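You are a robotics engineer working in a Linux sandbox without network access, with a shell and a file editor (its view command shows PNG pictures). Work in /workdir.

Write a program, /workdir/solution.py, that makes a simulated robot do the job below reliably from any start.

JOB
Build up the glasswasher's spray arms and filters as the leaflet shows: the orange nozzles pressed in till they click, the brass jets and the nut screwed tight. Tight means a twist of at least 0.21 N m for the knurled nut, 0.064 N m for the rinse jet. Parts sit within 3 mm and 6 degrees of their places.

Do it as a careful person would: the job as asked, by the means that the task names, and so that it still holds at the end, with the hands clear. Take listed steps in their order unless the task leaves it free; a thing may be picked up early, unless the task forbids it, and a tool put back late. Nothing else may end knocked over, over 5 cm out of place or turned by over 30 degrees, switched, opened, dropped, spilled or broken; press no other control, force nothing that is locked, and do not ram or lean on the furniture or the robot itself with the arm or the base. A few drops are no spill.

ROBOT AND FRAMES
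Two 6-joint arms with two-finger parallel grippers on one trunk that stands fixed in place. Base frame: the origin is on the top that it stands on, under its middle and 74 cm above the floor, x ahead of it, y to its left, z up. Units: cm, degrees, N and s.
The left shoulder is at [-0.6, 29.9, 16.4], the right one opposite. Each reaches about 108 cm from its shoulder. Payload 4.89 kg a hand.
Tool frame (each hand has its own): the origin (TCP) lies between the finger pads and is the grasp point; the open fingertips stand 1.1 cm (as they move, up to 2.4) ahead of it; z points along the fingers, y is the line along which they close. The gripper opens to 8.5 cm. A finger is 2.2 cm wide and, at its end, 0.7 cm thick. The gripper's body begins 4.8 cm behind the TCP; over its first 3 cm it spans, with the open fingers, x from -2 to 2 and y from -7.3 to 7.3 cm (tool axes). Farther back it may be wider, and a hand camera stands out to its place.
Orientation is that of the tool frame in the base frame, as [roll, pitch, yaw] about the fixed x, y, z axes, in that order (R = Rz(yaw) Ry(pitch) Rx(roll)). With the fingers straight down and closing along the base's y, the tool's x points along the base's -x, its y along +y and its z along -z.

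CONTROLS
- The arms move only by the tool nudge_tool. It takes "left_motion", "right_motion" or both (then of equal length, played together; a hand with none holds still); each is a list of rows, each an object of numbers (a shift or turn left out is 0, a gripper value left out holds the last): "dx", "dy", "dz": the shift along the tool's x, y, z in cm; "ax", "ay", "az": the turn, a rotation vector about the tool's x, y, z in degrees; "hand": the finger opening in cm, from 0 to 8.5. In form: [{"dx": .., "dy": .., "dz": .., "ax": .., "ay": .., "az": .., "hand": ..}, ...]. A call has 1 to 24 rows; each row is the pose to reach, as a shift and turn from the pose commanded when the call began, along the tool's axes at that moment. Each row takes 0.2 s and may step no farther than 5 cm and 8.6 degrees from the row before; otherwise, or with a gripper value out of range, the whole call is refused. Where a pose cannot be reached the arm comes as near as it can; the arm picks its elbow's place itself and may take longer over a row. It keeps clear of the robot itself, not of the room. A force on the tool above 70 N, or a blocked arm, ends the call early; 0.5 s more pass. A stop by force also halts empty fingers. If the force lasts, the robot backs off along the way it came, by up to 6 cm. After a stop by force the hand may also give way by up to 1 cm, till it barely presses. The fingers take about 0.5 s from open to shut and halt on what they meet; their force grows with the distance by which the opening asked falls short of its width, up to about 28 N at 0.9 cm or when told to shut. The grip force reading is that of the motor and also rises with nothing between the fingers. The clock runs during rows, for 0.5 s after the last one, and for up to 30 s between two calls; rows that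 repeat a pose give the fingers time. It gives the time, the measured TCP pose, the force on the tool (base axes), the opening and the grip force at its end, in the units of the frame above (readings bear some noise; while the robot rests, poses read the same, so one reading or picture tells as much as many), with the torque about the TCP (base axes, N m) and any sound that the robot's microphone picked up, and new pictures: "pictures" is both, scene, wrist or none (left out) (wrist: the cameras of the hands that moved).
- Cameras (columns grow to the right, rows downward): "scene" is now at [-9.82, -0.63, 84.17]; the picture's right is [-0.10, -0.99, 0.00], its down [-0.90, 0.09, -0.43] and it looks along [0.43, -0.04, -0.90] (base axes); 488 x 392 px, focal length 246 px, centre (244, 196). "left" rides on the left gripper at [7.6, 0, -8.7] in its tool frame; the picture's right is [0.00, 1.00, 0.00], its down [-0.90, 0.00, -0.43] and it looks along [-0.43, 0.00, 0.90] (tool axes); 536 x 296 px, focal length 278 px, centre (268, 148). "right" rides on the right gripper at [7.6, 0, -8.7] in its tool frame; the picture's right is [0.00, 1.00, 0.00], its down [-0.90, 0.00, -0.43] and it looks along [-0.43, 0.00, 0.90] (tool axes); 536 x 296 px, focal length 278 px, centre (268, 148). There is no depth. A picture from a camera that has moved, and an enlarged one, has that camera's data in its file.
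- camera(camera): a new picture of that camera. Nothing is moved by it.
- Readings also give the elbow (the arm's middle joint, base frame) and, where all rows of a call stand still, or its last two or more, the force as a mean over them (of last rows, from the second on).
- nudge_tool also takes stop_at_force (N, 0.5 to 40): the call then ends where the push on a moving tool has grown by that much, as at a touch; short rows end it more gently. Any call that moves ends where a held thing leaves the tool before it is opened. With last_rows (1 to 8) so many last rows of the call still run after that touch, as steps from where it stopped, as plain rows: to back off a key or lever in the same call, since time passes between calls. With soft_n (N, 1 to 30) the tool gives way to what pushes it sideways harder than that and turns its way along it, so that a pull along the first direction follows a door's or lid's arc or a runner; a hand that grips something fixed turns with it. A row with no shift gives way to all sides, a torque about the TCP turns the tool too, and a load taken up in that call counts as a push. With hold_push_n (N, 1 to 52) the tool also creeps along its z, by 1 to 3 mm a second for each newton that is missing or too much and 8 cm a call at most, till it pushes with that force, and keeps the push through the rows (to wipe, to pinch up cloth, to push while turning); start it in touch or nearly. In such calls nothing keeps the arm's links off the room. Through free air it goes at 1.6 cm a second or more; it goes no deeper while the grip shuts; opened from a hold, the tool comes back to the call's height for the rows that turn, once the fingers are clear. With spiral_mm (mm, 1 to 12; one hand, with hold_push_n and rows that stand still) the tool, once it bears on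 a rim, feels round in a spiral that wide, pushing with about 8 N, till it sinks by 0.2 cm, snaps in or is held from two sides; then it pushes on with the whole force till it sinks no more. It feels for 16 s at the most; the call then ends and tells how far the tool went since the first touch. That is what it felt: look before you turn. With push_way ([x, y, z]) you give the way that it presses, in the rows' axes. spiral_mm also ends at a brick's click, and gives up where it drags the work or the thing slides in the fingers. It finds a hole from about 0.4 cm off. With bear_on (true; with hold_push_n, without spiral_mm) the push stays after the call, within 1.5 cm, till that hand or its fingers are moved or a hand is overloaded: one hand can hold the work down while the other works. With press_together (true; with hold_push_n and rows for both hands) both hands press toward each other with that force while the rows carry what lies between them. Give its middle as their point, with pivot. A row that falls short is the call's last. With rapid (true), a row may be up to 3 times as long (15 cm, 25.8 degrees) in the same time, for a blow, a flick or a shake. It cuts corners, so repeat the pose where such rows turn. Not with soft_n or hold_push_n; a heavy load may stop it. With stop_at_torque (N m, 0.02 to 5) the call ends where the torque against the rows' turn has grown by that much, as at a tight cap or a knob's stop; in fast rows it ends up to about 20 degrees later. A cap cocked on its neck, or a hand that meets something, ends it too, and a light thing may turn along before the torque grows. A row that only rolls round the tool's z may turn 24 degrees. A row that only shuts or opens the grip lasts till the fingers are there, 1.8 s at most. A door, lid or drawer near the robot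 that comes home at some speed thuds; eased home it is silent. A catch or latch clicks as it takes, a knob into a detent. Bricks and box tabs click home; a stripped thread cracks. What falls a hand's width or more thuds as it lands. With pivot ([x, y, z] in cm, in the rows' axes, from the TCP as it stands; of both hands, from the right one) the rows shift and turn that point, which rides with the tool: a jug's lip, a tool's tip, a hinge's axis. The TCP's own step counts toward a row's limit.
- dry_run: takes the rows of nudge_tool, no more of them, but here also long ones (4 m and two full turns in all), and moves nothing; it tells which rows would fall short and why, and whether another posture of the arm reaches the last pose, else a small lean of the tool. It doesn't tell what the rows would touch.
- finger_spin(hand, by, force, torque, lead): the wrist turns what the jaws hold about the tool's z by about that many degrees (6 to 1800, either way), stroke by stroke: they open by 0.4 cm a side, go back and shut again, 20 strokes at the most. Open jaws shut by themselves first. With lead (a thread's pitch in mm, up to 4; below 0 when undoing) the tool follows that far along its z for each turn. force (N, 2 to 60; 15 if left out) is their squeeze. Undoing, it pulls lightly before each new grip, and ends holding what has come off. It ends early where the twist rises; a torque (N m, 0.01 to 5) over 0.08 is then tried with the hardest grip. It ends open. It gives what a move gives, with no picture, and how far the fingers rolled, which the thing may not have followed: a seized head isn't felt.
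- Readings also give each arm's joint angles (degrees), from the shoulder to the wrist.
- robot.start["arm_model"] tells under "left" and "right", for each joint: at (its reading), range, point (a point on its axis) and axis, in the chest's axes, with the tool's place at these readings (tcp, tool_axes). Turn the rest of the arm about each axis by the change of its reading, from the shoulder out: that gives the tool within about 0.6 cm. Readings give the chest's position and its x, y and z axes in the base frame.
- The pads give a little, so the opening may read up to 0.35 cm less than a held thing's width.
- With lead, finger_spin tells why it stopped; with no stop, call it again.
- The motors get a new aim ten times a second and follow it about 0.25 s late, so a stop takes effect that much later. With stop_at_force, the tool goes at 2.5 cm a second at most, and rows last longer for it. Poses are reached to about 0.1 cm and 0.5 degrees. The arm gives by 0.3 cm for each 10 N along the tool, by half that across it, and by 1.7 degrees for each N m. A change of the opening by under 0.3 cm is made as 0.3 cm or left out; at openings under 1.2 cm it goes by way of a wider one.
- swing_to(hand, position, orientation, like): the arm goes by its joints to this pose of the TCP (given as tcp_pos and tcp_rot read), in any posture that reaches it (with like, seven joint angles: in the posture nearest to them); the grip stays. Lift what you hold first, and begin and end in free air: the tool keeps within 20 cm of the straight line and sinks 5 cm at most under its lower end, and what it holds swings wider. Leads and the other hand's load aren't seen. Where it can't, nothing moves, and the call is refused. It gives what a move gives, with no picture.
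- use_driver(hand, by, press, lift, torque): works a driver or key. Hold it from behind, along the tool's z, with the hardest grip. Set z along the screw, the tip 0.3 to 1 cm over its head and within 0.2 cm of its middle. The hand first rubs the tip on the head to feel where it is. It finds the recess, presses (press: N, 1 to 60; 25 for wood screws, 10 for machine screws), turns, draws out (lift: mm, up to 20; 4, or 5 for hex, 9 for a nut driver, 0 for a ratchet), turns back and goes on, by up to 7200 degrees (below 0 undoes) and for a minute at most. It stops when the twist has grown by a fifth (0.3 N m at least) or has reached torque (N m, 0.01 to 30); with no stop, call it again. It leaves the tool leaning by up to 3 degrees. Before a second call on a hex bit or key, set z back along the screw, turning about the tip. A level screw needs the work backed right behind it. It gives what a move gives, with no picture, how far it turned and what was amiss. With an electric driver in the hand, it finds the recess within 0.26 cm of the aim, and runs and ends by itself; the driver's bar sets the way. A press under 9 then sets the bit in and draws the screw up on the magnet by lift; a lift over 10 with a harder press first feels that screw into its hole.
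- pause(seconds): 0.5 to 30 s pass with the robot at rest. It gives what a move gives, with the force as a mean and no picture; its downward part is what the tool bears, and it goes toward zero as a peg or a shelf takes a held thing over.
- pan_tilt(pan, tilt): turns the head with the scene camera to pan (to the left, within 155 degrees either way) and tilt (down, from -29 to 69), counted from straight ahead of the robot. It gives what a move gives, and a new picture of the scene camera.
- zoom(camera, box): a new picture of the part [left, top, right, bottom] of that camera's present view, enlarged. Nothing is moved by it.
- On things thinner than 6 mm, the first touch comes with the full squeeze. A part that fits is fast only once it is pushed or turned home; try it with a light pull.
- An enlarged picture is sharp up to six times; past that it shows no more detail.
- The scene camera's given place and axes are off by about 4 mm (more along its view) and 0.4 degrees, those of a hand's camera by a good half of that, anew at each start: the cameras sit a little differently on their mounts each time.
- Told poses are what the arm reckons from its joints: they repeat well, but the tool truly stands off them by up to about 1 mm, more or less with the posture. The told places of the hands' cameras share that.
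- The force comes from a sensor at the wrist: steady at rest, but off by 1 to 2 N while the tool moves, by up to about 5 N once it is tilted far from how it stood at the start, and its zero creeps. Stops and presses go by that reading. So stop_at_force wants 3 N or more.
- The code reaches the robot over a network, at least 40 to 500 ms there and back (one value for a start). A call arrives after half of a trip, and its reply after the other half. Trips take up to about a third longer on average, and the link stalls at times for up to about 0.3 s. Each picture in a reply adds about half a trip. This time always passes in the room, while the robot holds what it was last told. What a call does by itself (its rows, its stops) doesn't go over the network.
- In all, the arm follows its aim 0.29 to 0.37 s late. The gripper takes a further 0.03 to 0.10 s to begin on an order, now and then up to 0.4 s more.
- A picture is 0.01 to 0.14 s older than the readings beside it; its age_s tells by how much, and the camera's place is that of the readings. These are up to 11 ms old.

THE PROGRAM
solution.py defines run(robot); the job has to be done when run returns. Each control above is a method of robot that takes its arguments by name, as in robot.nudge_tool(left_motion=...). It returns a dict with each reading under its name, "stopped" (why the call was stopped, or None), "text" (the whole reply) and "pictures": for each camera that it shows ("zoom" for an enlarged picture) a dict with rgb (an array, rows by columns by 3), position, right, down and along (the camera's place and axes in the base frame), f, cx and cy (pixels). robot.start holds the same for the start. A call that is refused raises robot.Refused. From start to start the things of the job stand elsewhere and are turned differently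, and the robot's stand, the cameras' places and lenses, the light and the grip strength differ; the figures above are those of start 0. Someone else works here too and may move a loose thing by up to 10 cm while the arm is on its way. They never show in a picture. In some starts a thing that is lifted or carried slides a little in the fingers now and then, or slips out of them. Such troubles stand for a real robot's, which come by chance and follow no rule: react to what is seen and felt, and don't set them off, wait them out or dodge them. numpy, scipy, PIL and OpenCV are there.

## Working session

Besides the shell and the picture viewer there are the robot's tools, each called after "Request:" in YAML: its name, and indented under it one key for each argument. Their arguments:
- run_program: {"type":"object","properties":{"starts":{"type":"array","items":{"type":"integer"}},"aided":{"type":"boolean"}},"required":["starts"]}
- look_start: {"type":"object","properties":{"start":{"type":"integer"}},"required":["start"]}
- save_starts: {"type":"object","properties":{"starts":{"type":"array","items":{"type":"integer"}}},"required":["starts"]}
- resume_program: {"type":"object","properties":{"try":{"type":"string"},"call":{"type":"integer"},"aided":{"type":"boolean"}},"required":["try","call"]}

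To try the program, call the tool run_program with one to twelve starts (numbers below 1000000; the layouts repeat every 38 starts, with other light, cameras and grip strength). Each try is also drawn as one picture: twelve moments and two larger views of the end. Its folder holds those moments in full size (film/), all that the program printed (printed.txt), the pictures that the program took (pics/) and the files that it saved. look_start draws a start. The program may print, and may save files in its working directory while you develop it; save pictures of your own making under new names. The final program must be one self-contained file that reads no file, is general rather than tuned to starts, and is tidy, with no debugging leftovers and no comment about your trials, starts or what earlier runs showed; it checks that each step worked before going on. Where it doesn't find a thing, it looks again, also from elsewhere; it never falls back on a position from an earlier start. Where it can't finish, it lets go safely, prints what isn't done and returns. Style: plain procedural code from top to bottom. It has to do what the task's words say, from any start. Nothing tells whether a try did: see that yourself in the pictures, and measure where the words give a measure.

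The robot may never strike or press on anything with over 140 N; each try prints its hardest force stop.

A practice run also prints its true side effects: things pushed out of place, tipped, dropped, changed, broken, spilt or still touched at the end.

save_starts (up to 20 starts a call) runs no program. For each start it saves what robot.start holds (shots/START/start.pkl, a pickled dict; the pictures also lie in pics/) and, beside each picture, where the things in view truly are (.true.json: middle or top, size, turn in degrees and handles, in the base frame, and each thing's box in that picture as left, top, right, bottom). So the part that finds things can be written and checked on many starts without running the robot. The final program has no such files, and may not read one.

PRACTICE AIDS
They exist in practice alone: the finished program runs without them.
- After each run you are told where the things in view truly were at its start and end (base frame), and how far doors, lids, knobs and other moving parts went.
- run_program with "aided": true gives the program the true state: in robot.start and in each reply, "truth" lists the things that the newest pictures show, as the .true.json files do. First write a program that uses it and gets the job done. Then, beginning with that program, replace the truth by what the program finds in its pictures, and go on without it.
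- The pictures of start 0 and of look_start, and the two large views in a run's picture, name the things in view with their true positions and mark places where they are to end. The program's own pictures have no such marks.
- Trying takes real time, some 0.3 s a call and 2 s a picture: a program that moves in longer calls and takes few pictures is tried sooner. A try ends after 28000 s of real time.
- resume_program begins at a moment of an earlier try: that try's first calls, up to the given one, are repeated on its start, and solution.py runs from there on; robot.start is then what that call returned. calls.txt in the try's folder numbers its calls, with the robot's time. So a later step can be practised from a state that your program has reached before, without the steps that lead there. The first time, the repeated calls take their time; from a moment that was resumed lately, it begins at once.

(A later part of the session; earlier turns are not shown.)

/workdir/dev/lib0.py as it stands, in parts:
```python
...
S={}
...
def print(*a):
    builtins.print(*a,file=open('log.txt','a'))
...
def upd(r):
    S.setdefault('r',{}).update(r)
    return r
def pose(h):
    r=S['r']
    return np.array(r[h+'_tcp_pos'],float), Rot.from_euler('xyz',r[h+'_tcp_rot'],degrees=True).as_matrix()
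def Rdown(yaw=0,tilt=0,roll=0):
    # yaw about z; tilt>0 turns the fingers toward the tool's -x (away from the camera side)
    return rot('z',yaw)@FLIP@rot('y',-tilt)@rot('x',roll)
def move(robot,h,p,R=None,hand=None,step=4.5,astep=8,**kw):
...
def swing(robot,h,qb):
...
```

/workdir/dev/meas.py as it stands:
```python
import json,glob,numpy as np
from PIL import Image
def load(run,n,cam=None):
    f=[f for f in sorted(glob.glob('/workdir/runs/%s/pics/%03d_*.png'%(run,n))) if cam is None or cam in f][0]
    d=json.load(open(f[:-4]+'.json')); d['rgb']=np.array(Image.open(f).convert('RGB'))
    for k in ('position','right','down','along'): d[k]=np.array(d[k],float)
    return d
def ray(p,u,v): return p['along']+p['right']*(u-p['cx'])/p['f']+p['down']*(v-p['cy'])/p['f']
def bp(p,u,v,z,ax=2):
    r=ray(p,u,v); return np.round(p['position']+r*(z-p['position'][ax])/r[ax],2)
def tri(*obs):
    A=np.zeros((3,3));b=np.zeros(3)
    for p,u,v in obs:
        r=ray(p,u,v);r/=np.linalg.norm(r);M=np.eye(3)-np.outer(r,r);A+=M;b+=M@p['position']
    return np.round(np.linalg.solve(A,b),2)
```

Request:
run_program:
  starts: [10,11,12,13,14,15,16,17,18,19]
  aided: true

```text
start 10: the program ran to its end; ended at 18 s after 17 calls; force stops 0; side effects: none; picture: runs/010_start10/film.png
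truly, at the start (base frame, cm): sump plate middle [33.3, 1.0, 8.9], turned -90.0 degrees; filter cup middle [33.4, -18.3, 3.1], turned -33.0 degrees; overflow pipe middle [43.4, -16.8, 5.7], turned 179.0 degrees; bearing ring middle [42.5, -44.4, 0.5], turned -151.0 degrees; wash arm middle [30.5, 21.5, 2.4], turned 0.0 degrees; spacer sleeve middle [35.5, -26.7, 2.3], turned 86.0 degrees; rinse arm middle [30.5, 29.0, 2.2], turned 0.0 degrees; thrust washer middle [56.9, -25.4, 0.5], turned -27.0 degrees; knurled nut middle [11.7, -20.7, 1.0], turned 35.0 degrees; spray arm leaflet middle [56.4, 1.0, 13.3], turned -88.0 degrees; blue parts board middle [30.5, 1.0, 1.4], turned -90.0 degrees
truly, at the end (base frame, cm): sump plate middle [33.3, 1.0, 8.9], turned -90.0 degrees; filter cup middle [33.4, -18.3, 3.1], turned -33.0 degrees; fine sieve middle [26.7, -37.0, 2.6], turned 167.0 degrees; bearing ring middle [42.5, -44.4, 0.5], turned -151.0 degrees; wash arm middle [30.5, 21.5, 2.4], turned 0.0 degrees; spacer sleeve middle [35.5, -26.7, 2.3], turned 86.0 degrees; rinse arm middle [30.5, 29.0, 2.2], turned 0.0 degrees; knurled nut middle [11.7, -20.7, 1.0], turned 35.0 degrees; wash nozzle middle [14.7, -5.8, 0.8], turned 109.0 degrees; wash nozzle middle [19.5, 1.0, 2.0], turned 26.0 degrees; wash nozzle middle [12.9, 0.1, 0.8], turned 66.0 degrees; wash nozzle middle [13.5, 3.3, 0.8], turned -47.0 degrees; rinse jet middle [13.4, 7.1, 1.0], turned -161.0 degrees; blue parts board middle [30.5, 1.0, 1.4], turned -90.0 degrees; spray arm leaflet middle [56.4, 1.0, 13.3], turned -88.0 degrees

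start 11: the program ran to its end; ended at 21 s after 17 calls; force stops 0; side effects: none; picture: runs/010_start11/film.png
truly, at the start (base frame, cm): sump plate middle [33.3, 1.0, 8.9], turned -90.0 degrees; filter cup middle [33.4, -39.5, 1.9], turned 75.0 degrees; fine sieve middle [46.6, -32.9, 2.1], turned -19.0 degrees; overflow pipe middle [39.5, -19.5, 5.7], turned -33.0 degrees; wash arm middle [30.5, 21.5, 2.4], turned 0.0 degrees; spacer sleeve middle [40.1, -33.8, 2.3], turned -115.0 degrees; rinse arm middle [30.5, 29.0, 2.2], turned 0.0 degrees; thrust washer middle [39.7, -27.5, 1.7], turned -115.0 degrees; knurled nut middle [25.0, -28.4, 2.2], turned -156.0 degrees; spray arm leaflet middle [56.3, 4.1, 13.3], turned -89.0 degrees; blue parts board middle [30.5, 1.0, 1.4], turned -90.0 degrees
truly, at the end (base frame, cm): sump plate middle [33.3, 1.0, 8.9], turned -90.0 degrees; filter cup middle [33.4, -39.5, 1.9], turned 75.0 degrees; fine sieve middle [46.6, -32.9, 2.1], turned -19.0 degrees; overflow pipe middle [39.5, -19.5, 5.7], turned -33.0 degrees; bearing ring middle [22.0, -40.9, 0.5], turned 29.0 degrees; wash arm middle [30.5, 21.5, 2.4], turned 0.0 degrees; spacer sleeve middle [40.1, -33.8, 2.3], turned -115.0 degrees; rinse arm middle [30.5, 29.0, 2.2], turned 0.0 degrees; thrust washer middle [39.7, -27.5, 1.7], turned -115.0 degrees; knurled nut middle [25.0, -28.4, 2.2], turned -156.0 degrees; wash nozzle middle [22.5, 34.6, 2.0], turned -90.0 degrees; wash nozzle middle [10.6, 11.0, 0.8], turned -133.0 degrees; wash nozzle middle [14.9, 11.3, 0.8], turned -159.0 degrees; rinse jet middle [21.9, 7.3, 2.2], turned -87.0 degrees; blue parts board middle [30.5, 1.0, 1.4], turned -90.0 degrees; spray arm leaflet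 middle [56.3, 4.1, 13.3], turned -89.0 degrees

start 12: the program ran to its end; ended at 21 s after 17 calls; force stops 0; side effects: none; picture: runs/010_start12/film.png
truly, at the start (base frame, cm): sump plate middle [33.3, 1.0, 8.9], turned -90.0 degrees; filter cup middle [30.4, -38.8, 1.9], turned -80.0 degrees; fine sieve middle [31.5, -26.5, 3.3], turned 41.0 degrees; overflow pipe middle [40.2, -19.3, 5.7], turned -176.0 degrees; bearing ring middle [50.3, -37.8, 0.5], turned -110.0 degrees; wash arm middle [30.5, 21.5, 2.4], turned 0.0 degrees; rinse arm middle [35.5, 32.0, 2.2], turned -22.0 degrees; thrust washer middle [50.0, -29.8, 0.5], turned -51.0 degrees; knurled nut middle [16.8, -24.0, 2.2], turned 173.0 degrees; spray arm leaflet middle [56.0, -0.8, 13.3], turned -90.0 degrees; blue parts board middle [30.5, 1.0, 1.4], turned -90.0 degrees
truly, at the end (base frame, cm): sump plate middle [33.3, 1.0, 8.9], turned -90.0 degrees; filter cup middle [30.4, -38.8, 1.9], turned -80.0 degrees; fine sieve middle [31.5, -26.5, 3.3], turned 41.0 degrees; bearing ring middle [50.3, -37.8, 0.5], turned -110.0 degrees; wash arm middle [30.5, 21.5, 2.4], turned 0.0 degrees; spacer sleeve middle [22.2, -39.3, 1.1], turned 50.0 degrees; rinse arm middle [35.5, 32.0, 2.2], turned -22.0 degrees; thrust washer middle [50.0, -29.8, 0.5], turned -51.0 degrees; knurled nut middle [16.8, -24.0, 2.2], turned 173.0 degrees; wash nozzle middle [13.0, 16.0, 0.8], turned 1.0 degrees; wash nozzle middle [9.9, 4.7, 0.8], turned -10.0 degrees; wash nozzle middle [19.9, 28.5, 2.0], turned 125.0 degrees; wash nozzle middle [20.7, 16.6, 2.0], turned 25.0 degrees; rinse jet middle [10.0, -0.9, 1.0], turned 53.0 degrees; rinse jet middle [11.3, -5.9, 1.0], turned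 -113.0 degrees; blue parts board middle [30.5, 1.0, 1.4], turned -90.0 degrees

start 13: the program ran to its end; ended at 19 s after 17 calls; force stops 0; side effects: none; picture: runs/010_start13/film.png
truly, at the start (base frame, cm): sump plate middle [33.3, 1.0, 8.9], turned -90.0 degrees; filter cup middle [35.7, -22.6, 3.1], turned 81.0 degrees; fine sieve middle [26.7, -39.6, 2.1], turned 92.0 degrees; overflow pipe middle [39.5, -16.8, 5.7], turned -90.0 degrees; bearing ring middle [44.9, -24.0, 1.5], turned -98.0 degrees; wash arm middle [30.5, 21.5, 2.4], turned 0.0 degrees; spacer sleeve middle [39.8, -36.4, 1.7], turned 5.0 degrees; rinse arm middle [26.7, 32.9, 2.2], turned 1.0 degrees; thrust washer middle [52.5, -32.0, 0.5], turned 33.0 degrees; knurled nut middle [14.2, -11.0, 1.0], turned 141.0 degrees; spray arm leaflet middle [56.2, 6.9, 13.3], turned -89.0 degrees; blue parts board middle [30.5, 1.0, 1.4], turned -90.0 degrees
truly, at the end (base frame, cm): sump plate middle [33.3, 1.0, 8.9], turned -90.0 degrees; filter cup middle [35.7, -22.6, 3.1], turned 81.0 degrees; fine sieve middle [26.7, -39.6, 2.1], turned 92.0 degrees; wash arm middle [30.5, 21.5, 2.4], turned 0.0 degrees; spacer sleeve middle [39.8, -36.4, 1.7], turned 5.0 degrees; rinse arm middle [26.7, 32.9, 2.2], turned 1.0 degrees; knurled nut middle [14.2, -11.0, 1.0], turned 141.0 degrees; wash nozzle middle [9.9, 2.9, 0.8], turned 41.0 degrees; wash nozzle middle [17.2, 2.1, 2.0], turned 87.0 degrees; wash nozzle middle [17.2, -5.6, 2.0], turned 89.0 degrees; rinse jet middle [14.2, 5.4, 1.0], turned -28.0 degrees; rinse jet middle [11.4, 11.8, 1.0], turned 35.0 degrees; blue parts board middle [30.5, 1.0, 1.4], turned -90.0 degrees; spray arm leaflet middle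 [56.2, 6.9, 13.3], turned -89.0 degrees

start 14: the program ran to its end; ended at 18 s after 17 calls; force stops 0; side effects: none; picture: runs/010_start14/film.png
truly, at the start (base frame, cm): sump plate middle [33.3, 6.0, 8.9], turned -90.0 degrees; filter cup middle [32.6, -27.5, 3.1], turned 42.0 degrees; fine sieve middle [34.0, -16.3, 3.3], turned -85.0 degrees; overflow pipe middle [39.5, -11.8, 5.7], turned -90.0 degrees; bearing ring middle [29.0, -37.2, 0.5], turned 93.0 degrees; wash arm middle [30.5, 26.5, 2.4], turned 0.0 degrees; spacer sleeve middle [38.0, -34.6, 1.1], turned 138.0 degrees; rinse arm middle [30.5, 34.0, 2.2], turned 0.0 degrees; thrust washer middle [47.0, -23.1, 0.5], turned -160.0 degrees; knurled nut middle [15.1, -22.9, 1.2], turned -163.0 degrees; spray arm leaflet middle [56.0, 3.7, 13.3], turned -89.0 degrees; blue parts board middle [30.5, 6.0, 1.4], turned -90.0 degrees
truly, at the end (base frame, cm): sump plate middle [33.3, 6.0, 8.9], turned -90.0 degrees; filter cup middle [32.6, -27.5, 3.1], turned 42.0 degrees; fine sieve middle [34.0, -16.3, 3.3], turned -85.0 degrees; overflow pipe middle [39.5, -11.8, 5.7], turned -90.0 degrees; bearing ring middle [29.0, -37.2, 0.5], turned 93.0 degrees; wash arm middle [30.5, 26.5, 2.4], turned 0.0 degrees; spacer sleeve middle [38.0, -34.6, 1.1], turned 138.0 degrees; rinse arm middle [30.5, 34.0, 2.2], turned 0.0 degrees; thrust washer middle [47.0, -23.1, 0.5], turned -160.0 degrees; knurled nut middle [15.1, -22.9, 1.2], turned -163.0 degrees; wash nozzle middle [17.0, 10.5, 2.0], turned 61.0 degrees; wash nozzle middle [12.3, -5.4, 0.8], turned 41.0 degrees; wash nozzle middle [10.8, 7.5, 0.8], turned -41.0 degrees; wash nozzle middle [11.9, 0.4, 0.8], turned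 168.0 degrees; wash nozzle middle [16.9, 2.1, 2.0], turned -113.0 degrees; wash nozzle middle [13.4, -1.9, 0.8], turned 108.0 degrees

start 15: the program ran to its end; ended at 17 s after 17 calls; force stops 0; side effects: none; picture: runs/010_start15/film.png
truly, at the start (base frame, cm): sump plate middle [33.3, 1.0, 8.9], turned -90.0 degrees; filter cup middle [39.0, -25.1, 3.1], turned 98.0 degrees; fine sieve middle [28.8, -38.5, 2.1], turned -12.0 degrees; overflow pipe middle [39.5, -16.8, 5.7], turned -90.0 degrees; bearing ring middle [32.3, -18.5, 1.7], turned -90.0 degrees; wash arm middle [30.5, 21.5, 2.4], turned 0.0 degrees; spacer sleeve middle [46.7, -25.5, 1.1], turned -39.0 degrees; rinse arm middle [31.7, 30.5, 2.2], turned 21.0 degrees; knurled nut middle [22.1, -25.2, 2.2], turned -164.0 degrees; spray arm leaflet middle [56.4, 1.0, 13.3], turned -90.0 degrees; blue parts board middle [30.5, 1.0, 1.4], turned -90.0 degrees
truly, at the end (base frame, cm): sump plate middle [33.3, 1.0, 8.9], turned -90.0 degrees; filter cup middle [39.0, -25.1, 3.1], turned 98.0 degrees; fine sieve middle [28.8, -38.5, 2.1], turned -12.0 degrees; overflow pipe middle [39.5, -16.8, 5.7], turned -90.0 degrees; bearing ring middle [32.3, -18.5, 1.7], turned -90.0 degrees; wash arm middle [30.5, 21.5, 2.4], turned 0.0 degrees; spacer sleeve middle [46.7, -25.5, 1.1], turned -39.0 degrees; rinse arm middle [31.7, 30.5, 2.2], turned 21.0 degrees; thrust washer middle [21.8, -35.6, 1.3], turned 149.0 degrees; knurled nut middle [22.1, -25.2, 2.2], turned -164.0 degrees; wash nozzle middle [17.5, 2.3, 2.0], turned 159.0 degrees; wash nozzle middle [13.2, -8.3, 0.8], turned -113.0 degrees; wash nozzle middle [12.7, 18.0, 0.8], turned -35.0 degrees; wash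 nozzle middle [9.5, 5.5, 0.8], turned -28.0 degrees; rinse jet middle [18.0, -2.5, 2.2], turned 47.0 degrees; blue parts board middle [30.5, 1.0, 1.4], turned -90.0 degrees

start 16: the program ran to its end; ended at 17 s after 17 calls; force stops 0; side effects: none; picture: runs/010_start16/film.png
truly, at the start (base frame, cm): sump plate middle [33.3, 1.0, 8.9], turned -90.0 degrees; filter cup middle [31.6, -40.0, 1.9], turned -153.0 degrees; fine sieve middle [36.7, -27.9, 3.3], turned -178.0 degrees; overflow pipe middle [39.5, -16.8, 5.7], turned -90.0 degrees; bearing ring middle [46.9, -39.4, 0.5], turned -43.0 degrees; wash arm middle [30.5, 21.5, 2.4], turned 0.0 degrees; spacer sleeve middle [32.8, -16.9, 2.3], turned 113.0 degrees; rinse arm middle [26.5, 29.0, 2.2], turned -2.0 degrees; thrust washer middle [47.3, -30.9, 0.5], turned 127.0 degrees; knurled nut middle [14.0, -25.8, 1.0], turned -20.0 degrees; spray arm leaflet middle [56.3, 0.2, 13.3], turned -90.0 degrees; blue parts board middle [30.5, 1.0, 1.4], turned -90.0 degrees
truly, at the end (base frame, cm): sump plate middle [33.3, 1.0, 8.9], turned -90.0 degrees; filter cup middle [31.6, -40.0, 1.9], turned -153.0 degrees; fine sieve middle [36.7, -27.9, 3.3], turned -178.0 degrees; bearing ring middle [46.9, -39.4, 0.5], turned -43.0 degrees; wash arm middle [30.5, 21.5, 2.4], turned 0.0 degrees; spacer sleeve middle [32.8, -16.9, 2.3], turned 113.0 degrees; rinse arm middle [26.5, 29.0, 2.2], turned -2.0 degrees; knurled nut middle [14.0, -25.8, 1.0], turned -20.0 degrees; wash nozzle middle [9.9, 16.5, 0.8], turned 111.0 degrees; wash nozzle middle [16.8, 5.3, 2.0], turned 95.0 degrees; wash nozzle middle [17.2, 16.1, 2.0], turned 70.0 degrees; rinse jet middle [12.4, -9.7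, 0.9], turned -144.0 degrees; rinse jet middle [15.0, 1.7, 1.0], turned -174.0 degrees; rinse jet middle [12.3, -7.8, 1.0], turned 167.0 degrees; blue parts board middle [30.5, 1.0, 1.4], turned -90.0 degrees; spray arm leaflet middle [56.3, 0.2, 13.3], turned -90.0 degrees

start 17: the program ran to its end; ended at 23 s after 17 calls; force stops 0; side effects: none; picture: runs/010_start17/film.png
truly, at the start (base frame, cm): sump plate middle [33.3, 6.0, 8.9], turned -90.0 degrees; filter cup middle [44.0, -31.5, 2.6], turned -130.0 degrees; fine sieve middle [28.4, -12.8, 3.3], turned 85.0 degrees; overflow pipe middle [39.5, -11.8, 5.7], turned -90.0 degrees; wash arm middle [30.5, 26.5, 2.4], turned 0.0 degrees; spacer sleeve middle [25.9, -31.1, 1.8], turned -44.0 degrees; rinse arm middle [30.5, 34.0, 2.2], turned 0.0 degrees; thrust washer middle [45.4, -23.6, 1.2], turned -166.0 degrees; knurled nut middle [11.1, -21.1, 1.0], turned 32.0 degrees; spray arm leaflet middle [56.4, 6.0, 13.3], turned -90.0 degrees; blue parts board middle [30.5, 6.0, 1.4], turned -90.0 degrees
truly, at the end (base frame, cm): sump plate middle [33.3, 6.0, 8.9], turned -90.0 degrees; filter cup middle [44.0, -31.5, 2.6], turned -130.0 degrees; fine sieve middle [28.4, -12.8, 3.3], turned 85.0 degrees; overflow pipe middle [39.5, -11.8, 5.7], turned -90.0 degrees; bearing ring middle [17.7, -36.8, 0.5], turned -95.0 degrees; wash arm middle [30.5, 26.5, 2.4], turned 0.0 degrees; spacer sleeve middle [25.9, -31.1, 1.8], turned -44.0 degrees; rinse arm middle [30.5, 34.0, 2.2], turned 0.0 degrees; knurled nut middle [11.1, -21.1, 1.0], turned 32.0 degrees; wash nozzle middle [13.1, 10.6, 0.8], turned -162.0 degrees; wash nozzle middle [21.1, 22.7, 2.0], turned -14.0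 degrees; wash nozzle middle [15.0, -5.8, 0.8], turned -91.0 degrees; wash nozzle middle [12.9, -1.1, 0.8], turned -123.0 degrees; wash nozzle middle [17.9, 17.7, 2.0], turned -173.0 degrees; rinse jet middle [17.7, 10.0, 2.2], turned 83.0 degrees; rinse jet middle [15.2, -9.5, 0.9], turned -90.0 degrees

start 18: the program ran to its end; ended at 25 s after 17 calls; force stops 0; side effects: none; picture: runs/010_start18/film.png
truly, at the start (base frame, cm): sump plate middle [33.3, 1.0, 8.9], turned -90.0 degrees; fine sieve middle [24.2, -37.2, 2.6], turned -44.0 degrees; overflow pipe middle [39.5, -16.8, 5.7], turned -90.0 degrees; bearing ring middle [33.2, -21.6, 1.7], turned 108.0 degrees; wash arm middle [30.5, 21.5, 2.4], turned 0.0 degrees; spacer sleeve middle [39.9, -39.7, 1.1], turned 82.0 degrees; rinse arm middle [40.9, 26.4, 2.2], turned -178.0 degrees; knurled nut middle [15.3, -24.0, 1.2], turned -141.0 degrees; spray arm leaflet middle [56.4, 1.0, 13.3], turned -90.0 degrees; blue parts board middle [30.5, 1.0, 1.4], turned -90.0 degrees
truly, at the end (base frame, cm): sump plate middle [33.3, 1.0, 8.9], turned -90.0 degrees; filter cup middle [16.9, -36.8, 2.6], turned 70.0 degrees; fine sieve middle [24.2, -37.2, 2.6], turned -44.0 degrees; bearing ring middle [33.2, -21.6, 1.7], turned 108.0 degrees; wash arm middle [30.5, 21.5, 2.4], turned 0.0 degrees; spacer sleeve middle [39.9, -39.7, 1.1], turned 82.0 degrees; rinse arm middle [40.9, 26.4, 2.2], turned -178.0 degrees; knurled nut middle [15.3, -24.0, 1.2], turned -141.0 degrees; wash nozzle middle [14.9, 21.1, 0.8], turned -132.0 degrees; wash nozzle middle [25.9, 28.0, 2.0], turned -25.0 degrees; wash nozzle middle [16.7, 27.3, 2.0], turned -130.0 degrees; rinse jet middle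 [13.5, -7.4, 1.0], turned 51.0 degrees; blue parts board middle [30.5, 1.0, 1.4], turned -90.0 degrees; spray arm leaflet middle [56.4, 1.0, 13.3], turned -90.0 degrees

start 19: the program ran to its end; ended at 22 s after 18 calls; force stops 0; side effects: none; picture: runs/010_start19/film.png
truly, at the start (base frame, cm): sump plate middle [33.3, 1.0, 8.9], turned -90.0 degrees; filter cup middle [47.3, -32.2, 1.9], turned 143.0 degrees; fine sieve middle [46.4, -25.6, 2.7], turned 2.0 degrees; overflow pipe middle [43.1, -17.4, 5.7], turned -174.0 degrees; bearing ring middle [30.8, -28.1, 1.7], turned -149.0 degrees; wash arm middle [30.5, 21.5, 2.4], turned 0.0 degrees; spacer sleeve middle [35.6, -39.0, 1.1], turned -162.0 degrees; rinse arm middle [35.4, 29.7, 2.2], turned -13.0 degrees; knurled nut middle [22.9, -34.6, 2.2], turned 178.0 degrees; spray arm leaflet middle [56.4, 1.0, 13.3], turned -90.0 degrees; blue parts board middle [30.5, 1.0, 1.4], turned -90.0 degrees; socket block leaflet middle [32.9, -83.5, -7.7], turned -90.0 degrees
truly, at the end (base frame, cm): sump plate middle [33.3, 1.0, 8.9], turned -90.0 degrees; filter cup middle [47.3, -32.2, 1.9], turned 143.0 degrees; fine sieve middle [46.4, -25.6, 2.7], turned 2.0 degrees; bearing ring middle [30.8, -28.1, 1.7], turned -149.0 degrees; wash arm middle [30.5, 21.5, 2.4], turned 0.0 degrees; spacer sleeve middle [35.6, -39.0, 1.1], turned -162.0 degrees; rinse arm middle [35.4, 29.7, 2.2], turned -13.0 degrees; knurled nut middle [22.9, -34.6, 2.2], turned 178.0 degrees; wash nozzle middle [13.8, 16.5, 0.8], turned -32.0 degrees; wash nozzle middle [12.4, 11.1, 0.8], turned 87.0 degrees; wash nozzle middle [11.7, 18.9, 0.8], turned 103.0 degrees; wash nozzle middle [13.7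, -8.2, 0.8], turned 106.0 degrees; blue parts board middle [30.5, 1.0, 1.4], turned -90.0 degrees; spray arm leaflet middle [56.4, 1.0, 13.3], turned -90.0 degrees
```

```bash
cd /workdir; cat > tmp/lay.py <<'E'
import json,glob
for s in range(20):
    d=glob.glob('runs/009_start%d'%s)+glob.glob('runs/010_start%d'%s)
    T=json.load(open(d[0]+'/truth.json'))
    f=lambda n:' '.join('(%.0f,%.0f,%.1f|%d)'%(*t['centre'],t['tilt']) for t in T if t['name']==n)
    print(s,'N',f('wash nozzle'),'\n   J',f('rinse jet'), '| tilted',[(t['name'][:6],t['tilt']) for t in T if t['tilt'] and t['name'] not in('wash nozzle','rinse jet')], len([t for t in T if t['name'] not in('wash nozzle','rinse jet','tart','baking tray')]))
E
python3 tmp/lay.py
```

```text
0 N (15,-27,1.2|180) (15,-3,0.8|90) (10,3,0.8|90) (10,-5,0.8|90) (10,16,0.8|90) (19,27,2.0|90) 
   J (22,-24,2.2|0) (25,-14,2.2|0) (15,-9,0.9|90) | tilted [('filter', 22)] 12
1 N (10,-16,0.8|90) (11,3,0.8|90) (18,-15,2.0|90) (25,-16,2.0|90) (14,21,0.8|90) (12,13,0.8|90) 
   J (13,-23,1.0|0) (24,-20,2.2|0) (16,-32,1.0|0) (15,-1,0.9|90) | tilted [] 12
2 N (22,-19,2.0|90) (14,2,0.8|90) (13,24,0.8|90) (11,18,0.8|90) (13,13,0.8|90) (13,8,0.8|90) 
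   J (11,-15,1.0|0) (21,-30,2.2|0) (14,-26,1.0|0) (14,-22,1.0|0) | tilted [('spacer', 28)] 12
3 N (14,-26,0.8|90) (20,5,2.0|90) (11,1,0.8|90) (15,7,0.8|90) (11,15,0.8|90) (15,11,0.8|90) 
   J (12,-18,1.0|0) (22,-23,2.2|0) (11,-9,1.0|0) (17,-4,2.1|90) | tilted [('filter', 20)] 12
4 N (11,-22,0.8|90) (16,-32,0.8|90) (17,-28,2.0|90) (14,6,0.8|90) (11,-10,0.8|90) (12,18,0.8|90) 
   J (11,-15,1.0|0) (23,-16,2.2|0) (13,1,1.0|0) (18,-7,2.2|0) | tilted [] 12
5 N (22,-30,2.0|90) (11,-8,0.8|90) (20,0,2.0|90) (10,-2,0.8|90) (15,-6,0.8|90) (11,10,0.8|90) 
   J (12,-13,1.0|0) (18,-12,2.2|0) (15,2,1.0|0) (21,12,2.2|0) | tilted [('filter', 18), ('thrust', 48)] 11
6 N (11,-11,0.8|90) (25,-10,2.0|90) (10,3,0.8|90) (17,16,2.0|90) (21,23,2.0|90) (13,7,0.8|90) 
   J (19,-25,2.2|0) (18,-12,2.2|0) (15,-15,1.0|0) (14,10,1.0|0) | tilted [('filter', 17), ('thrust', 48)] 12
7 N (19,-33,2.0|90) (12,-32,0.8|90) (18,-5,2.0|90) (22,6,2.0|90) (16,3,1.1|114) (15,-7,0.8|90) 
   J (10,-24,1.0|0) (14,2,1.0|0) (11,-4,1.0|0) | tilted [('knurle', 17)] 10
8 N (22,-19,2.0|90) (15,-4,0.8|90) (11,0,0.8|90) (11,-8,0.8|90) (16,6,2.0|90) (13,14,0.8|90) 
   J (15,-31,0.9|90) (22,-28,2.1|90) (13,-20,1.0|0) (15,-8,1.0|0) | tilted [('fine s', 32)] 11
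9 N (14,16,0.8|90) (15,-14,0.8|90) (21,2,2.0|90) (15,11,0.8|90) (20,17,2.0|90) (23,28,2.0|90) 
   J (12,-25,1.0|0) (12,-20,1.0|0) (13,-5,1.0|0) (11,8,1.0|0) | tilted [('knurle', 2)] 12
10 N (23,-28,2.0|90) (15,-6,0.8|90) (20,1,2.0|90) (13,0,0.8|90) (14,3,0.8|90) (12,-12,0.8|90) 
   J (14,-32,1.0|0) (24,-19,2.2|0) (15,-25,1.0|0) (13,7,1.0|0) | tilted [('fine s', 23)] 11
11 N (19,-16,2.0|90) (18,-13,2.0|90) (12,-13,0.8|90) (11,11,0.8|90) (15,11,0.8|90) (22,35,2.0|90) 
   J (13,-33,1.0|180) (15,-18,1.0|0) (12,-28,1.0|180) (22,7,2.2|0) | tilted [] 12
12 N (12,-18,0.8|90) (21,-23,2.0|90) (10,5,0.8|90) (13,16,0.8|90) (21,17,2.0|90) (20,28,2.0|90) 
   J (21,-34,2.2|0) (12,-25,1.0|0) (10,-1,1.0|0) (11,-6,1.0|0) | tilted [] 12
13 N (13,-20,0.8|90) (23,-20,2.0|90) (12,-28,0.8|90) (10,3,0.8|90) (17,2,2.0|90) (17,-6,2.0|90) 
   J (18,-22,2.2|0) (14,5,1.0|0) (11,12,1.0|0) (20,-16,2.1|90) | tilted [('bearin', 34), ('spacer', 27)] 12
14 N (12,-5,0.8|90) (12,0,0.8|90) (17,2,2.0|92) (13,-2,0.8|90) (17,10,2.0|90) (11,8,0.8|90) 
   J (17,-18,2.2|0) (21,-18,2.2|0) (22,-10,2.2|0) | tilted [('knurle', 16)] 11
15 N (10,-18,0.8|90) (17,-28,2.0|90) (18,2,2.0|90) (13,-8,0.8|90) (10,6,0.8|90) (13,18,0.8|90) 
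   J (12,-25,1.0|0) (13,-31,1.0|0) (15,-14,1.0|0) (18,-2,2.2|0) | tilted [('thrust', 44)] 12
16 N (11,-16,0.8|90) (21,-32,2.0|90) (18,-20,2.0|90) (10,16,0.8|90) (17,5,2.0|90) (17,16,2.0|90) 
   J (14,-20,1.0|0) (12,-10,0.9|90) (15,2,1.0|0) (12,-8,1.0|0) | tilted [] 12
17 N (10,-15,0.8|90) (15,-6,0.8|90) (13,-1,0.8|90) (13,11,0.8|90) (21,23,2.0|90) (18,18,2.0|90) 
   J (22,-24,2.2|0) (15,-10,0.9|90) (12,4,1.0|0) (18,10,2.2|0) | tilted [('filter', 23), ('spacer', 33), ('thrust', 37)] 12
18 N (10,-22,0.8|90) (22,-13,2.0|90) (15,-15,0.8|90) (15,21,0.8|90) (17,27,2.0|90) (26,28,2.0|90) 
   J (11,-14,1.0|0) (24,-24,2.2|0) (20,-30,2.2|0) (14,-7,1.0|0) | tilted [('filter', 21), ('fine s', 21), ('knurle', 17)] 12
19 N (24,-27,2.0|90) (21,-30,2.0|90) (14,-8,0.8|90) (14,16,0.8|90) (12,11,0.8|90) (12,19,0.8|90) 
   J (17,-30,2.2|0) (23,-18,2.2|0) (11,-17,1.0|0) (12,-12,1.0|0) | tilted [('fine s', 25)] 12
```

```bash
cd /workdir
cat > dev/ortho.py <<'E'
import sys,cv2
exec(open('/workdir/dev/meas.py').read())
def loadf(f):
    d=json.load(open(f[:-4]+'.json')); d['rgb']=np.array(Image.open(f).convert('RGB'))
    for k in ('position','right','down','along'): d[k]=np.array(d[k],float)
    return d
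def rundir(s): return (glob.glob('/workdir/runs/009_start%d'%s)+glob.glob('/workdir/runs/010_start%d'%s))[0]
def tiles(s): return [loadf(f) for f in sorted(glob.glob(rundir(s)+'/pics/*zoom.png'))][:9]
def ortho(P,x0=4,x1=60,y0=-48,y1=42,k=9,z=1.2):
    Y,X=np.meshgrid(np.arange(y1,y0,-1/k),np.arange(x1,x0,-1/k))
    W=np.stack([X,Y,X*0+z],-1); out=np.zeros(X.shape+(3,),np.uint8); best=np.zeros(X.shape)
    for p in P:
        v=W-p['position']; d=v@p['along']; u=p['cx']+p['f']*(v@p['right'])/d-.5; w=p['cy']+p['f']*(v@p['down'])/d-.5
        h,ww=p['rgb'].shape[:2]; m=np.minimum(np.minimum(u,ww-1-u),np.minimum(w,h-1-w))
        im=cv2.remap(p['rgb'],u.astype('f4'),w.astype('f4'),cv2.INTER_LINEAR); s=m>best; out[s]=im[s]; best[s]=m[s]
    return out
if __name__=='__main__':
    ims=[ortho(tiles(int(s))) for s in sys.argv[1:]]
    Image.fromarray(np.vstack([np.hstack(ims[i:i+2]) for i in range(0,len(ims),2)])).save('/workdir/tmp/m.png')
E
python3 dev/ortho.py 5 7 11 13 16 18; cat runs/009_start0/pics/*7_zoom.json runs/009_start0/pics/*scene.json
```

```text
{"position": [-9.82, -0.63, 84.17], "right": [-0.1005, -0.9949, 0.0], "down": [-0.8961, 0.0905, -0.4346], "along": [0.4324, -0.0437, -0.9006], "f": 1474.2, "cx": -245.8, "cy": 36.2, "age_s": 0.04}{"position": [-9.82, -0.63, 84.17], "right": [-0.1001, -0.995, 0.0], "down": [-0.8961, 0.0901, -0.4346], "along": [0.4324, -0.0435, -0.9006], "f": 245.9, "cx": 244.0, "cy": 196.0, "age_s": 0.024}{"position": [-9.82, -0.63, 84.17], "right": [-0.1005, -0.9949, 0.0], "down": [-0.8961, 0.0905, -0.4346], "along": [0.4324, -0.0437, -0.9006], "f": 245.9, "cx": 244.0, "cy": 196.0, "age_s": 0.048}
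```

View /workdir/tmp/m.png

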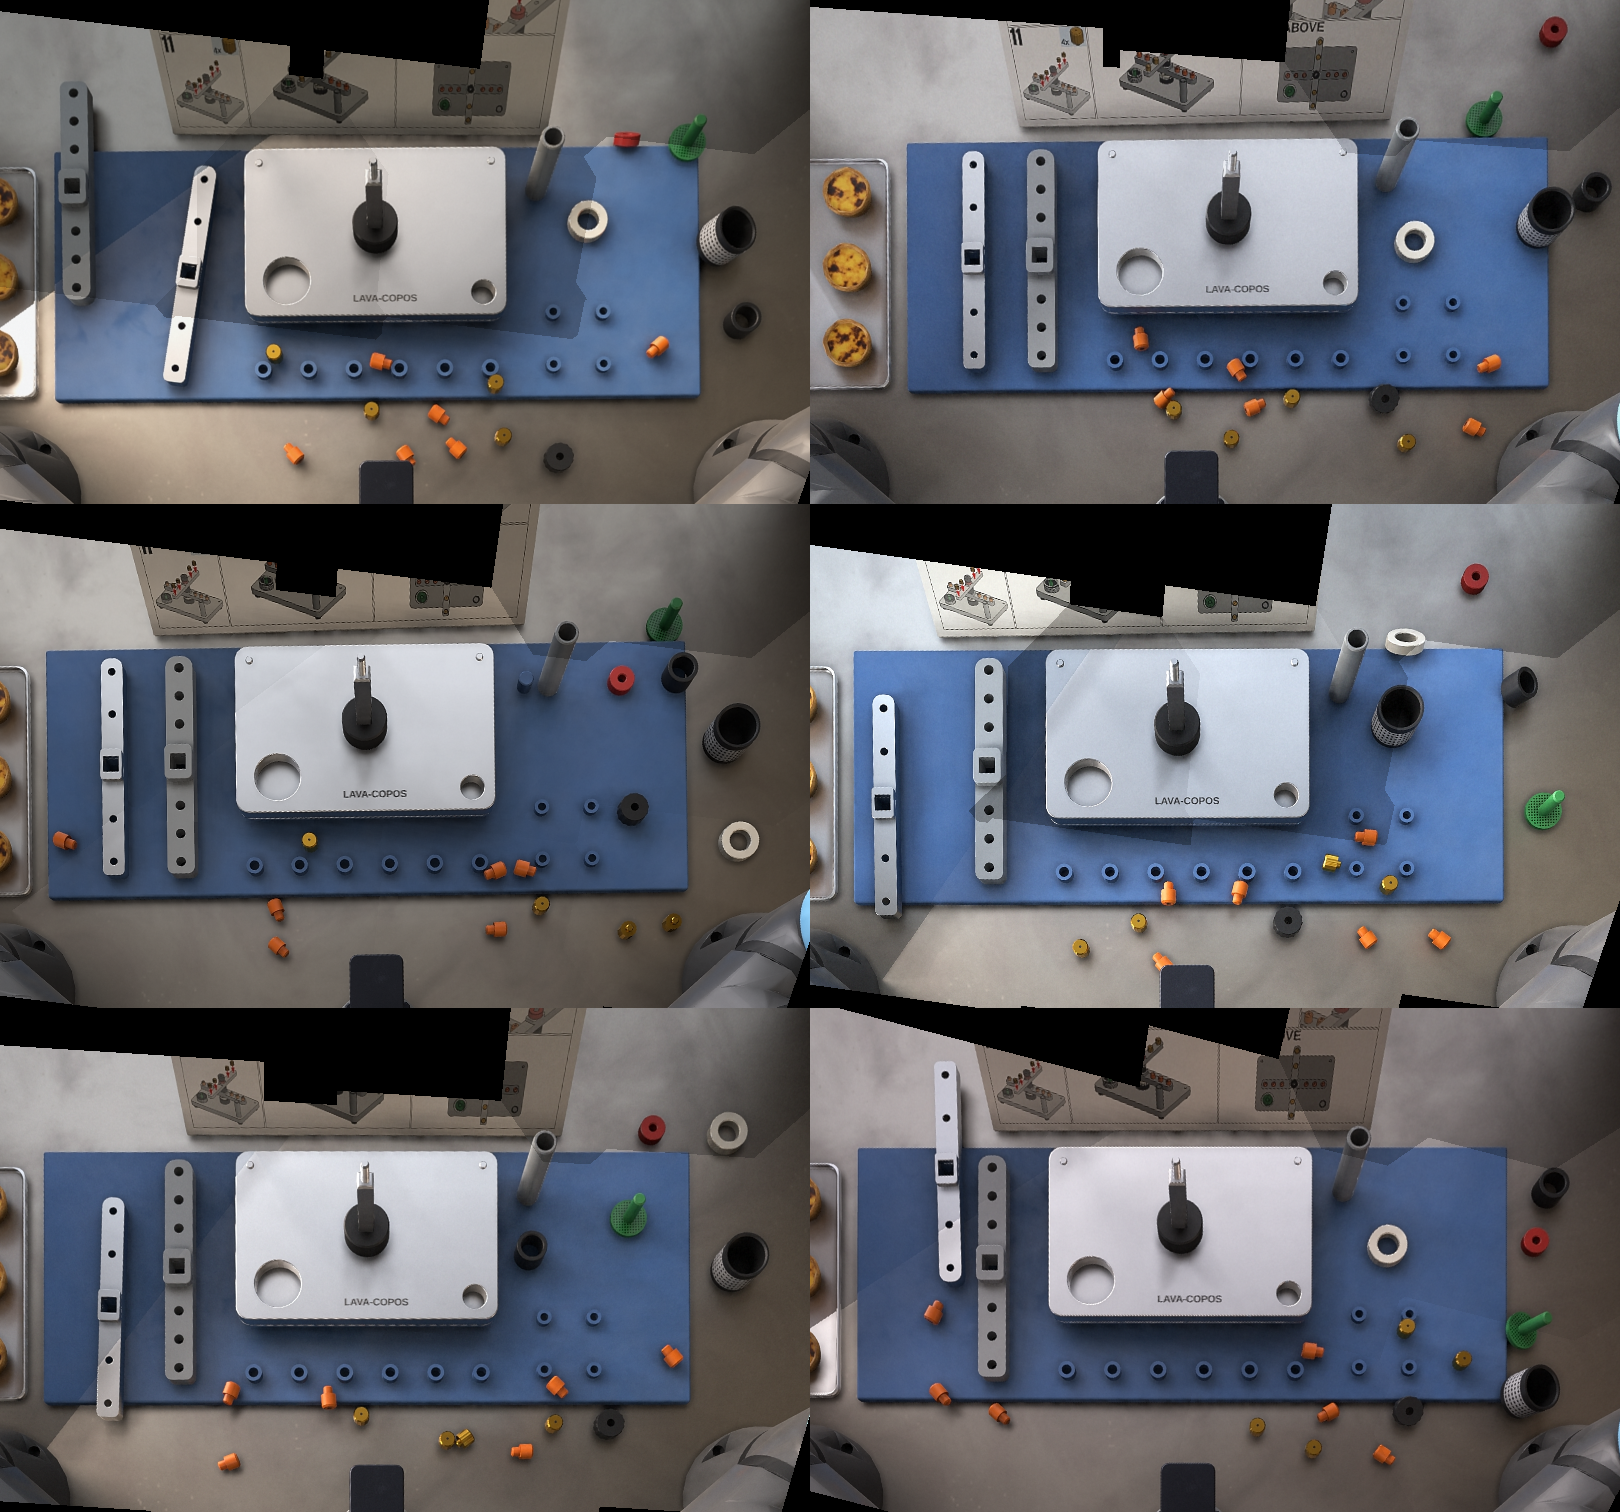

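```bash
cd /workdir; cat > dev/t5.py <<'E'
def run(robot):
    upd(robot.start); h='right'
    move(robot,'left',[50,0,42],Rdown(0)); swing(robot,'left',np.array([40,-35,70,35,90,40.]))
    move(robot,h,[40,-28,30],Rdown(0))
    def err(p,R):
        p1,R1=pose(h); return np.round(p1-p,2),np.round(Rot.from_matrix(R1@R.T).as_rotvec(degrees=True),1),S['r'][h+'_wrist_force'],S['r']['clock']
    for p,R in (([31,-8,22],Rdown(0)),([31,3,24],Rdown(90,-25)),([38,-25,10],Rdown(45))):
        p=np.array(p,float)
        move(robot,h,p,R)
        for i in range(2):
            upd(robot.pause(seconds=.5)); print(' pause',*err(p,R))
        for i in range(4):
            move(robot,h,p,R)
        print('descend')
        for i in range(5):
            upd(robot.nudge_tool(right_motion=[dict(dz=.05)])); print(' dz',*err(p,R))
        for i in range(5):
            upd(robot.nudge_tool(right_motion=[dict(dx=.03)])); print(' dx',*err(p,R))
        for i in range(3):
            upd(robot.nudge_tool(right_motion=[dict(dx=0)])); print(' 0',*err(p,R))
    for w in (6,4,3,2.4,2,1.6,1.2,.6,0):
        upd(robot.nudge_tool(right_motion=[dict(hand=w)])); print(w,S['r']['right_gripper_width'],S['r']['right_gripper_force'],S['r']['clock'])
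E
cat dev/lib0.py dev/t5.py > solution.py
```

```text
(no output)
```

Request:
run_program:
  starts: [0]
  aided: true

```text
start 0: the program ran to its end; ended at 95 s after 72 calls; force stops 0; side effects: none; picture: runs/011_start0/film.png
truly, at the start (base frame, cm): sump plate middle [30.9, 2.5, 8.9], turned -90.0 degrees; overflow pipe middle [41.7, -17.8, 5.7], turned -95.0 degrees; bearing ring middle [27.7, -29.2, 1.7], turned -12.0 degrees; wash arm middle [27.6, 20.1, 2.4], turned 179.0 degrees; spacer sleeve middle [37.0, -37.4, 1.1], turned -79.0 degrees; rinse arm middle [40.1, 31.5, 2.2], turned 5.0 degrees; thrust washer middle [53.2, -29.4, 0.5], turned 111.0 degrees; knurled nut middle [16.9, -18.7, 2.2], turned 53.0 degrees; wash nozzle middle [19.4, 26.7, 2.0], turned 1.0 degrees; spray arm leaflet middle [56.4, 1.0, 13.3], turned -90.0 degrees; blue parts board middle [30.5, 1.0, 1.4], turned -90.0 degrees
truly, at the end (base frame, cm): sump plate middle [30.9, 2.5, 8.9], turned -90.0 degrees; filter cup middle [19.6, -36.6, 2.6], turned 87.0 degrees; fine sieve middle [26.0, -40.0, 2.1], turned 5.0 degrees; overflow pipe middle [41.7, -17.8, 5.7], turned -95.0 degrees; bearing ring middle [27.7, -29.2, 1.7], turned -12.0 degrees; wash arm middle [27.6, 20.1, 2.4], turned 179.0 degrees; spacer sleeve middle [37.0, -37.4, 1.1], turned -79.0 degrees; rinse arm middle [40.1, 31.5, 2.2], turned 5.0 degrees; thrust washer middle [53.2, -29.4, 0.5], turned 111.0 degrees; knurled nut middle [16.9, -18.7, 2.2], turned 53.0 degrees; rinse jet middle [25.2, -14.1, 2.2], turned 141.0 degrees; blue parts board middle [30.5, 1.0, 1.4], turned -90.0 degrees; spray arm leaflet middle [56.4, 1.0, 13.3], turned -90.0 degrees
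```

```bash
cd /workdir; sed 's/None.*//' runs/011_start0/log.txt | cut -c1-110
```

```text
move left [50.  0. 42.] err [-0.04 -0.01 -0.02] [-0.1 -0.3  0.1] 
swing left 
move right [ 40. -28.  30.] err [-0.12 -0.04  0.05] [-0.2 -0.2 -0. ] 
move right [31. -8. 22.] err [0.01 0.09 0.02] [-0.3 -0.   0. ] 
 pause [0.04 0.07 0.05] [0. 0. 0.] [0.1, 0.0, -0.3] 11.0
 pause [0.04 0.07 0.05] [0. 0. 0.] [0.1, 0.1, 0.0] 12.4
move right [31. -8. 22.] err [ 0.03 -0.03  0.02] [0. 0. 0.] 
move right [31. -8. 22.] err [ 0.03 -0.03  0.03] [0. 0. 0.] 
move right [31. -8. 22.] err [-0.08  0.06 -0.07] [0. 0. 0.] 
move right [31. -8. 22.] err [ 0.02 -0.04  0.04] [0. 0. 0.] 
descend
 dz [ 0.02 -0.04  0.03] [0. 0. 0.] [0.0, -0.1, 0.1] 18.0
 dz [ 0.   -0.04 -0.07] [0. 0. 0.] [0.1, 0.0, 0.1] 19.1
 dz [ 0.   -0.04 -0.06] [0. 0. 0.] [-0.1, 0.1, 0.2] 20.2
 dz [ 0.02 -0.04 -0.18] [0. 0. 0.] [-0.1, 0.3, 0.2] 21.4
 dz [ 0.02 -0.04 -0.17] [0. 0. 0.] [-0.1, 0.4, 0.0] 22.5
 dx [ 0.02 -0.04 -0.17] [0. 0. 0.] [-0.1, 0.4, 0.0] 23.7
 dx [ 0.02 -0.04 -0.17] [0. 0. 0.] [0.1, 0.3, 0.1] 24.9
 dx [-0.08 -0.01 -0.18] [0. 0. 0.] [0.1, 0.3, -0.1] 26.1
 dx [-0.08 -0.01 -0.17] [0. 0. 0.] [0.3, 0.5, -0.2] 27.3
 dx [-0.08 -0.01 -0.17] [0. 0. 0.] [0.1, 0.4, -0.1] 28.4
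 0 [-0.08 -0.01 -0.17] [0. 0. 0.] [-0.1, 0.4, -0.2] 29.6
 0 [-0.08 -0.01 -0.17] [0. 0. 0.] [0.1, 0.2, -0.2] 30.8
 0 [-0.08 -0.01 -0.18] [0. 0. 0.] [0.1, 0.3, -0.3] 31.9
move right [31.  3. 24.] err [-0.04 -0.04  0.02] [-0.    0.09  0.26] 
 pause [-0.04 -0.05  0.01] [0.1 0.  0.1] [2.4, -0.1, 0.6] 36.6
 pause [-0.04 -0.05  0.01] [0.1 0.  0.1] [2.5, -0.1, 0.4] 38.0
move right [31.  3. 24.] err [-0.05  0.06  0.01] [0.1 0.  0.1] 
move right [31.  3. 24.] err [ 0.06 -0.06  0.02] [0.1 0.  0.1] 
move right [31.  3. 24.] err [-0.05  0.07  0.  ] [ 0.1 -0.  -0.4] 
move right [31.  3. 24.] err [ 0.05 -0.03 -0.01] [-0.4   0.09  0.06] 
descend
 dz [ 0.06 -0.05 -0.1 ] [-0.4  0.1  0.1] [2.7, 0.5, 1.1] 43.8
 dz [ 0.06 -0.05 -0.09] [-0.4  0.1  0.1] [2.5, 0.4, 0.9] 44.9
 dz [ 0.06 -0.05 -0.09] [-0.4  0.1  0.1] [2.7, 0.5, 1.0] 46.1
 dz [ 0.05 -0.1  -0.21] [-0.4  0.1  0.1] [2.8, 0.6, 0.8] 47.2
 dz [ 0.05 -0.1  -0.22] [-0.4  0.1  0.1] [2.9, 0.4, 0.9] 48.4
 dx [ 0.05 -0.1  -0.22] [-0.4  0.1  0.1] [2.9, 0.5, 0.9] 49.6
 dx [ 0.05 -0.1  -0.22] [-0.4  0.1  0.1] [2.8, 0.8, 0.9] 50.7
 dx [ 0.03 -0.25 -0.22] [-0.4  0.1  0.1] [2.9, 0.5, 1.0] 51.8
 dx [ 0.03 -0.25 -0.23] [-0.4  0.1  0.1] [2.8, 0.9, 1.1] 53.0
 dx [ 0.03 -0.25 -0.23] [-0.4  0.1  0.1] [2.8, 0.6, 0.9] 54.2
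 0 [ 0.03 -0.25 -0.23] [-0.4  0.1  0.1] [2.8, 0.9, 1.1] 55.3
 0 [ 0.03 -0.25 -0.23] [-0.4  0.1  0.1] [2.8, 0.5, 0.8] 56.5
 0 [ 0.03 -0.25 -0.23] [-0.4  0.1  0.1] [2.6, 0.4, 1.0] 57.6
move right [ 38. -25.  10.] err [-0.04  0.01 -0.07] [0.49 0.07 0.1 ] 
 pause [-0.01  0.04 -0.04] [0.3 0.  0.2] [0.1, 0.5, 0.1] 61.5
 pause [-0.01  0.04 -0.04] [0.3 0.  0.2] [0.0, 0.8, 0.0] 62.9
move right [ 38. -25.  10.] err [ 0.    0.04 -0.04] [-0.28  0.   -0.3 ] 
move right [ 38. -25.  10.] err [-0.02 -0.04 -0.05] [0.28 0.   0.2 ] 
move right [ 38. -25.  10.] err [ 0.07 -0.05  0.05] [0.28 0.   0.2 ] 
move right [ 38. -25.  10.] err [0.   0.04 0.04] [-0.28  0.   -0.3 ] 
descend
 dz [-0.02  0.06 -0.07] [-0.2  0.1 -0.3] [0.3, 0.2, -0.2] 68.6
 dz [-0.02  0.06 -0.06] [-0.2  0.1 -0.3] [0.2, 0.1, 0.1] 69.8
 dz [-0.03  0.06 -0.16] [-0.2  0.1 -0.3] [0.2, 0.3, 0.0] 70.9
 dz [-0.03  0.06 -0.15] [-0.2  0.1 -0.3] [0.1, 0.0, 0.1] 72.0
 dz [-0.02  0.04 -0.27] [-0.2  0.1 -0.3] [0.6, 0.3, -0.2] 73.2
 dx [-0.02  0.04 -0.27] [-0.2  0.1 -0.3] [0.1, 0.3, 0.2] 74.4
 dx [-0.02  0.04 -0.27] [-0.2  0.1 -0.3] [0.0, 0.4, -0.1] 75.6
 dx [-0.02 -0.05 -0.27] [-0.2  0.1 -0.3] [0.1, 0.3, 0.0] 76.7
 dx [-0.13 -0.05 -0.27] [-0.2  0.1 -0.3] [0.5, 0.4, -0.1] 78.0
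 dx [-0.13 -0.05 -0.27] [-0.2  0.1 -0.3] [0.3, 0.3, -0.3] 79.2
 0 [-0.13 -0.05 -0.27] [-0.2  0.1 -0.3] [0.5, 0.4, -0.2] 80.4
 0 [-0.13 -0.05 -0.27] [-0.2  0.1 -0.3] [0.7, 0.4, -0.2] 81.5
 0 [-0.13 -0.05 -0.27] [-0.2  0.1 -0.3] [0.6, 0.3, -0.2] 82.6
6 6.0 0.0 84.0
4 4.0 0.0 85.4
3 3.0 0.0 86.9
2.4 2.4 0.0 88.2
2 1.99 0.1 89.6
1.6 1.6 0.0 91.2
1.2 1.2 0.1 92.5
0.6 0.65 0.0 93.9
0 0.0 20.3 95.2
```

```bash
cd /workdir; cat > dev/t5.py <<'E'
def mv2(robot,h,p,R,last,rep):
    p0,R0=pose(h); d=R0.T@(p-p0); w=Rot.from_matrix(R0.T@R).as_rotvec(degrees=True)
    n=int(np.ceil(max(np.linalg.norm(d)/4,np.linalg.norm(w)/7,1)))
    rows=[[*(d*i/n),*(w*i/n)] for i in range(1,n+1)]
    up=R0.T@np.array([0,0,1.])
    rows[-1]=[*(d+up*last),*w]; rows+=[[*d,*w]]*rep
    upd(robot.nudge_tool(**{h+'_motion':[{k:float(v) for k,v in zip(('dx','dy','dz','ax','ay','az'),r)} for r in rows]}))
def run(robot):
    upd(robot.start); h='right'
    move(robot,'left',[50,0,42],Rdown(0)); swing(robot,'left',np.array([40,-35,70,35,90,40.]))
    move(robot,h,[40,-28,30],Rdown(0))
    def err(p,R):
        p1,R1=pose(h); return np.round(p1-p,2),np.round(Rot.from_matrix(R1@R.T).as_rotvec(degrees=True),1)
    for last,rep in ((.15,2),(.3,1),(.3,3),(.6,3),(1.5,3)):
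      print(last,rep)
      for p,R in (([31,-8,22],Rdown(0)),([31,3,24],Rdown(90,-25)),([31,3.2,23],Rdown(90,-25)),([38,-25,10],Rdown(45)),([38.05,-25,10],Rdown(45))):
        p=np.array(p,float)
        mv2(robot,h,p,R,last,rep); e=err(p,R)
        upd(robot.pause(seconds=.5)); print('  ',*e,' pause',*err(p,R))
E
cat dev/lib0.py dev/t5.py > solution.py
```

```text
(no output)
```

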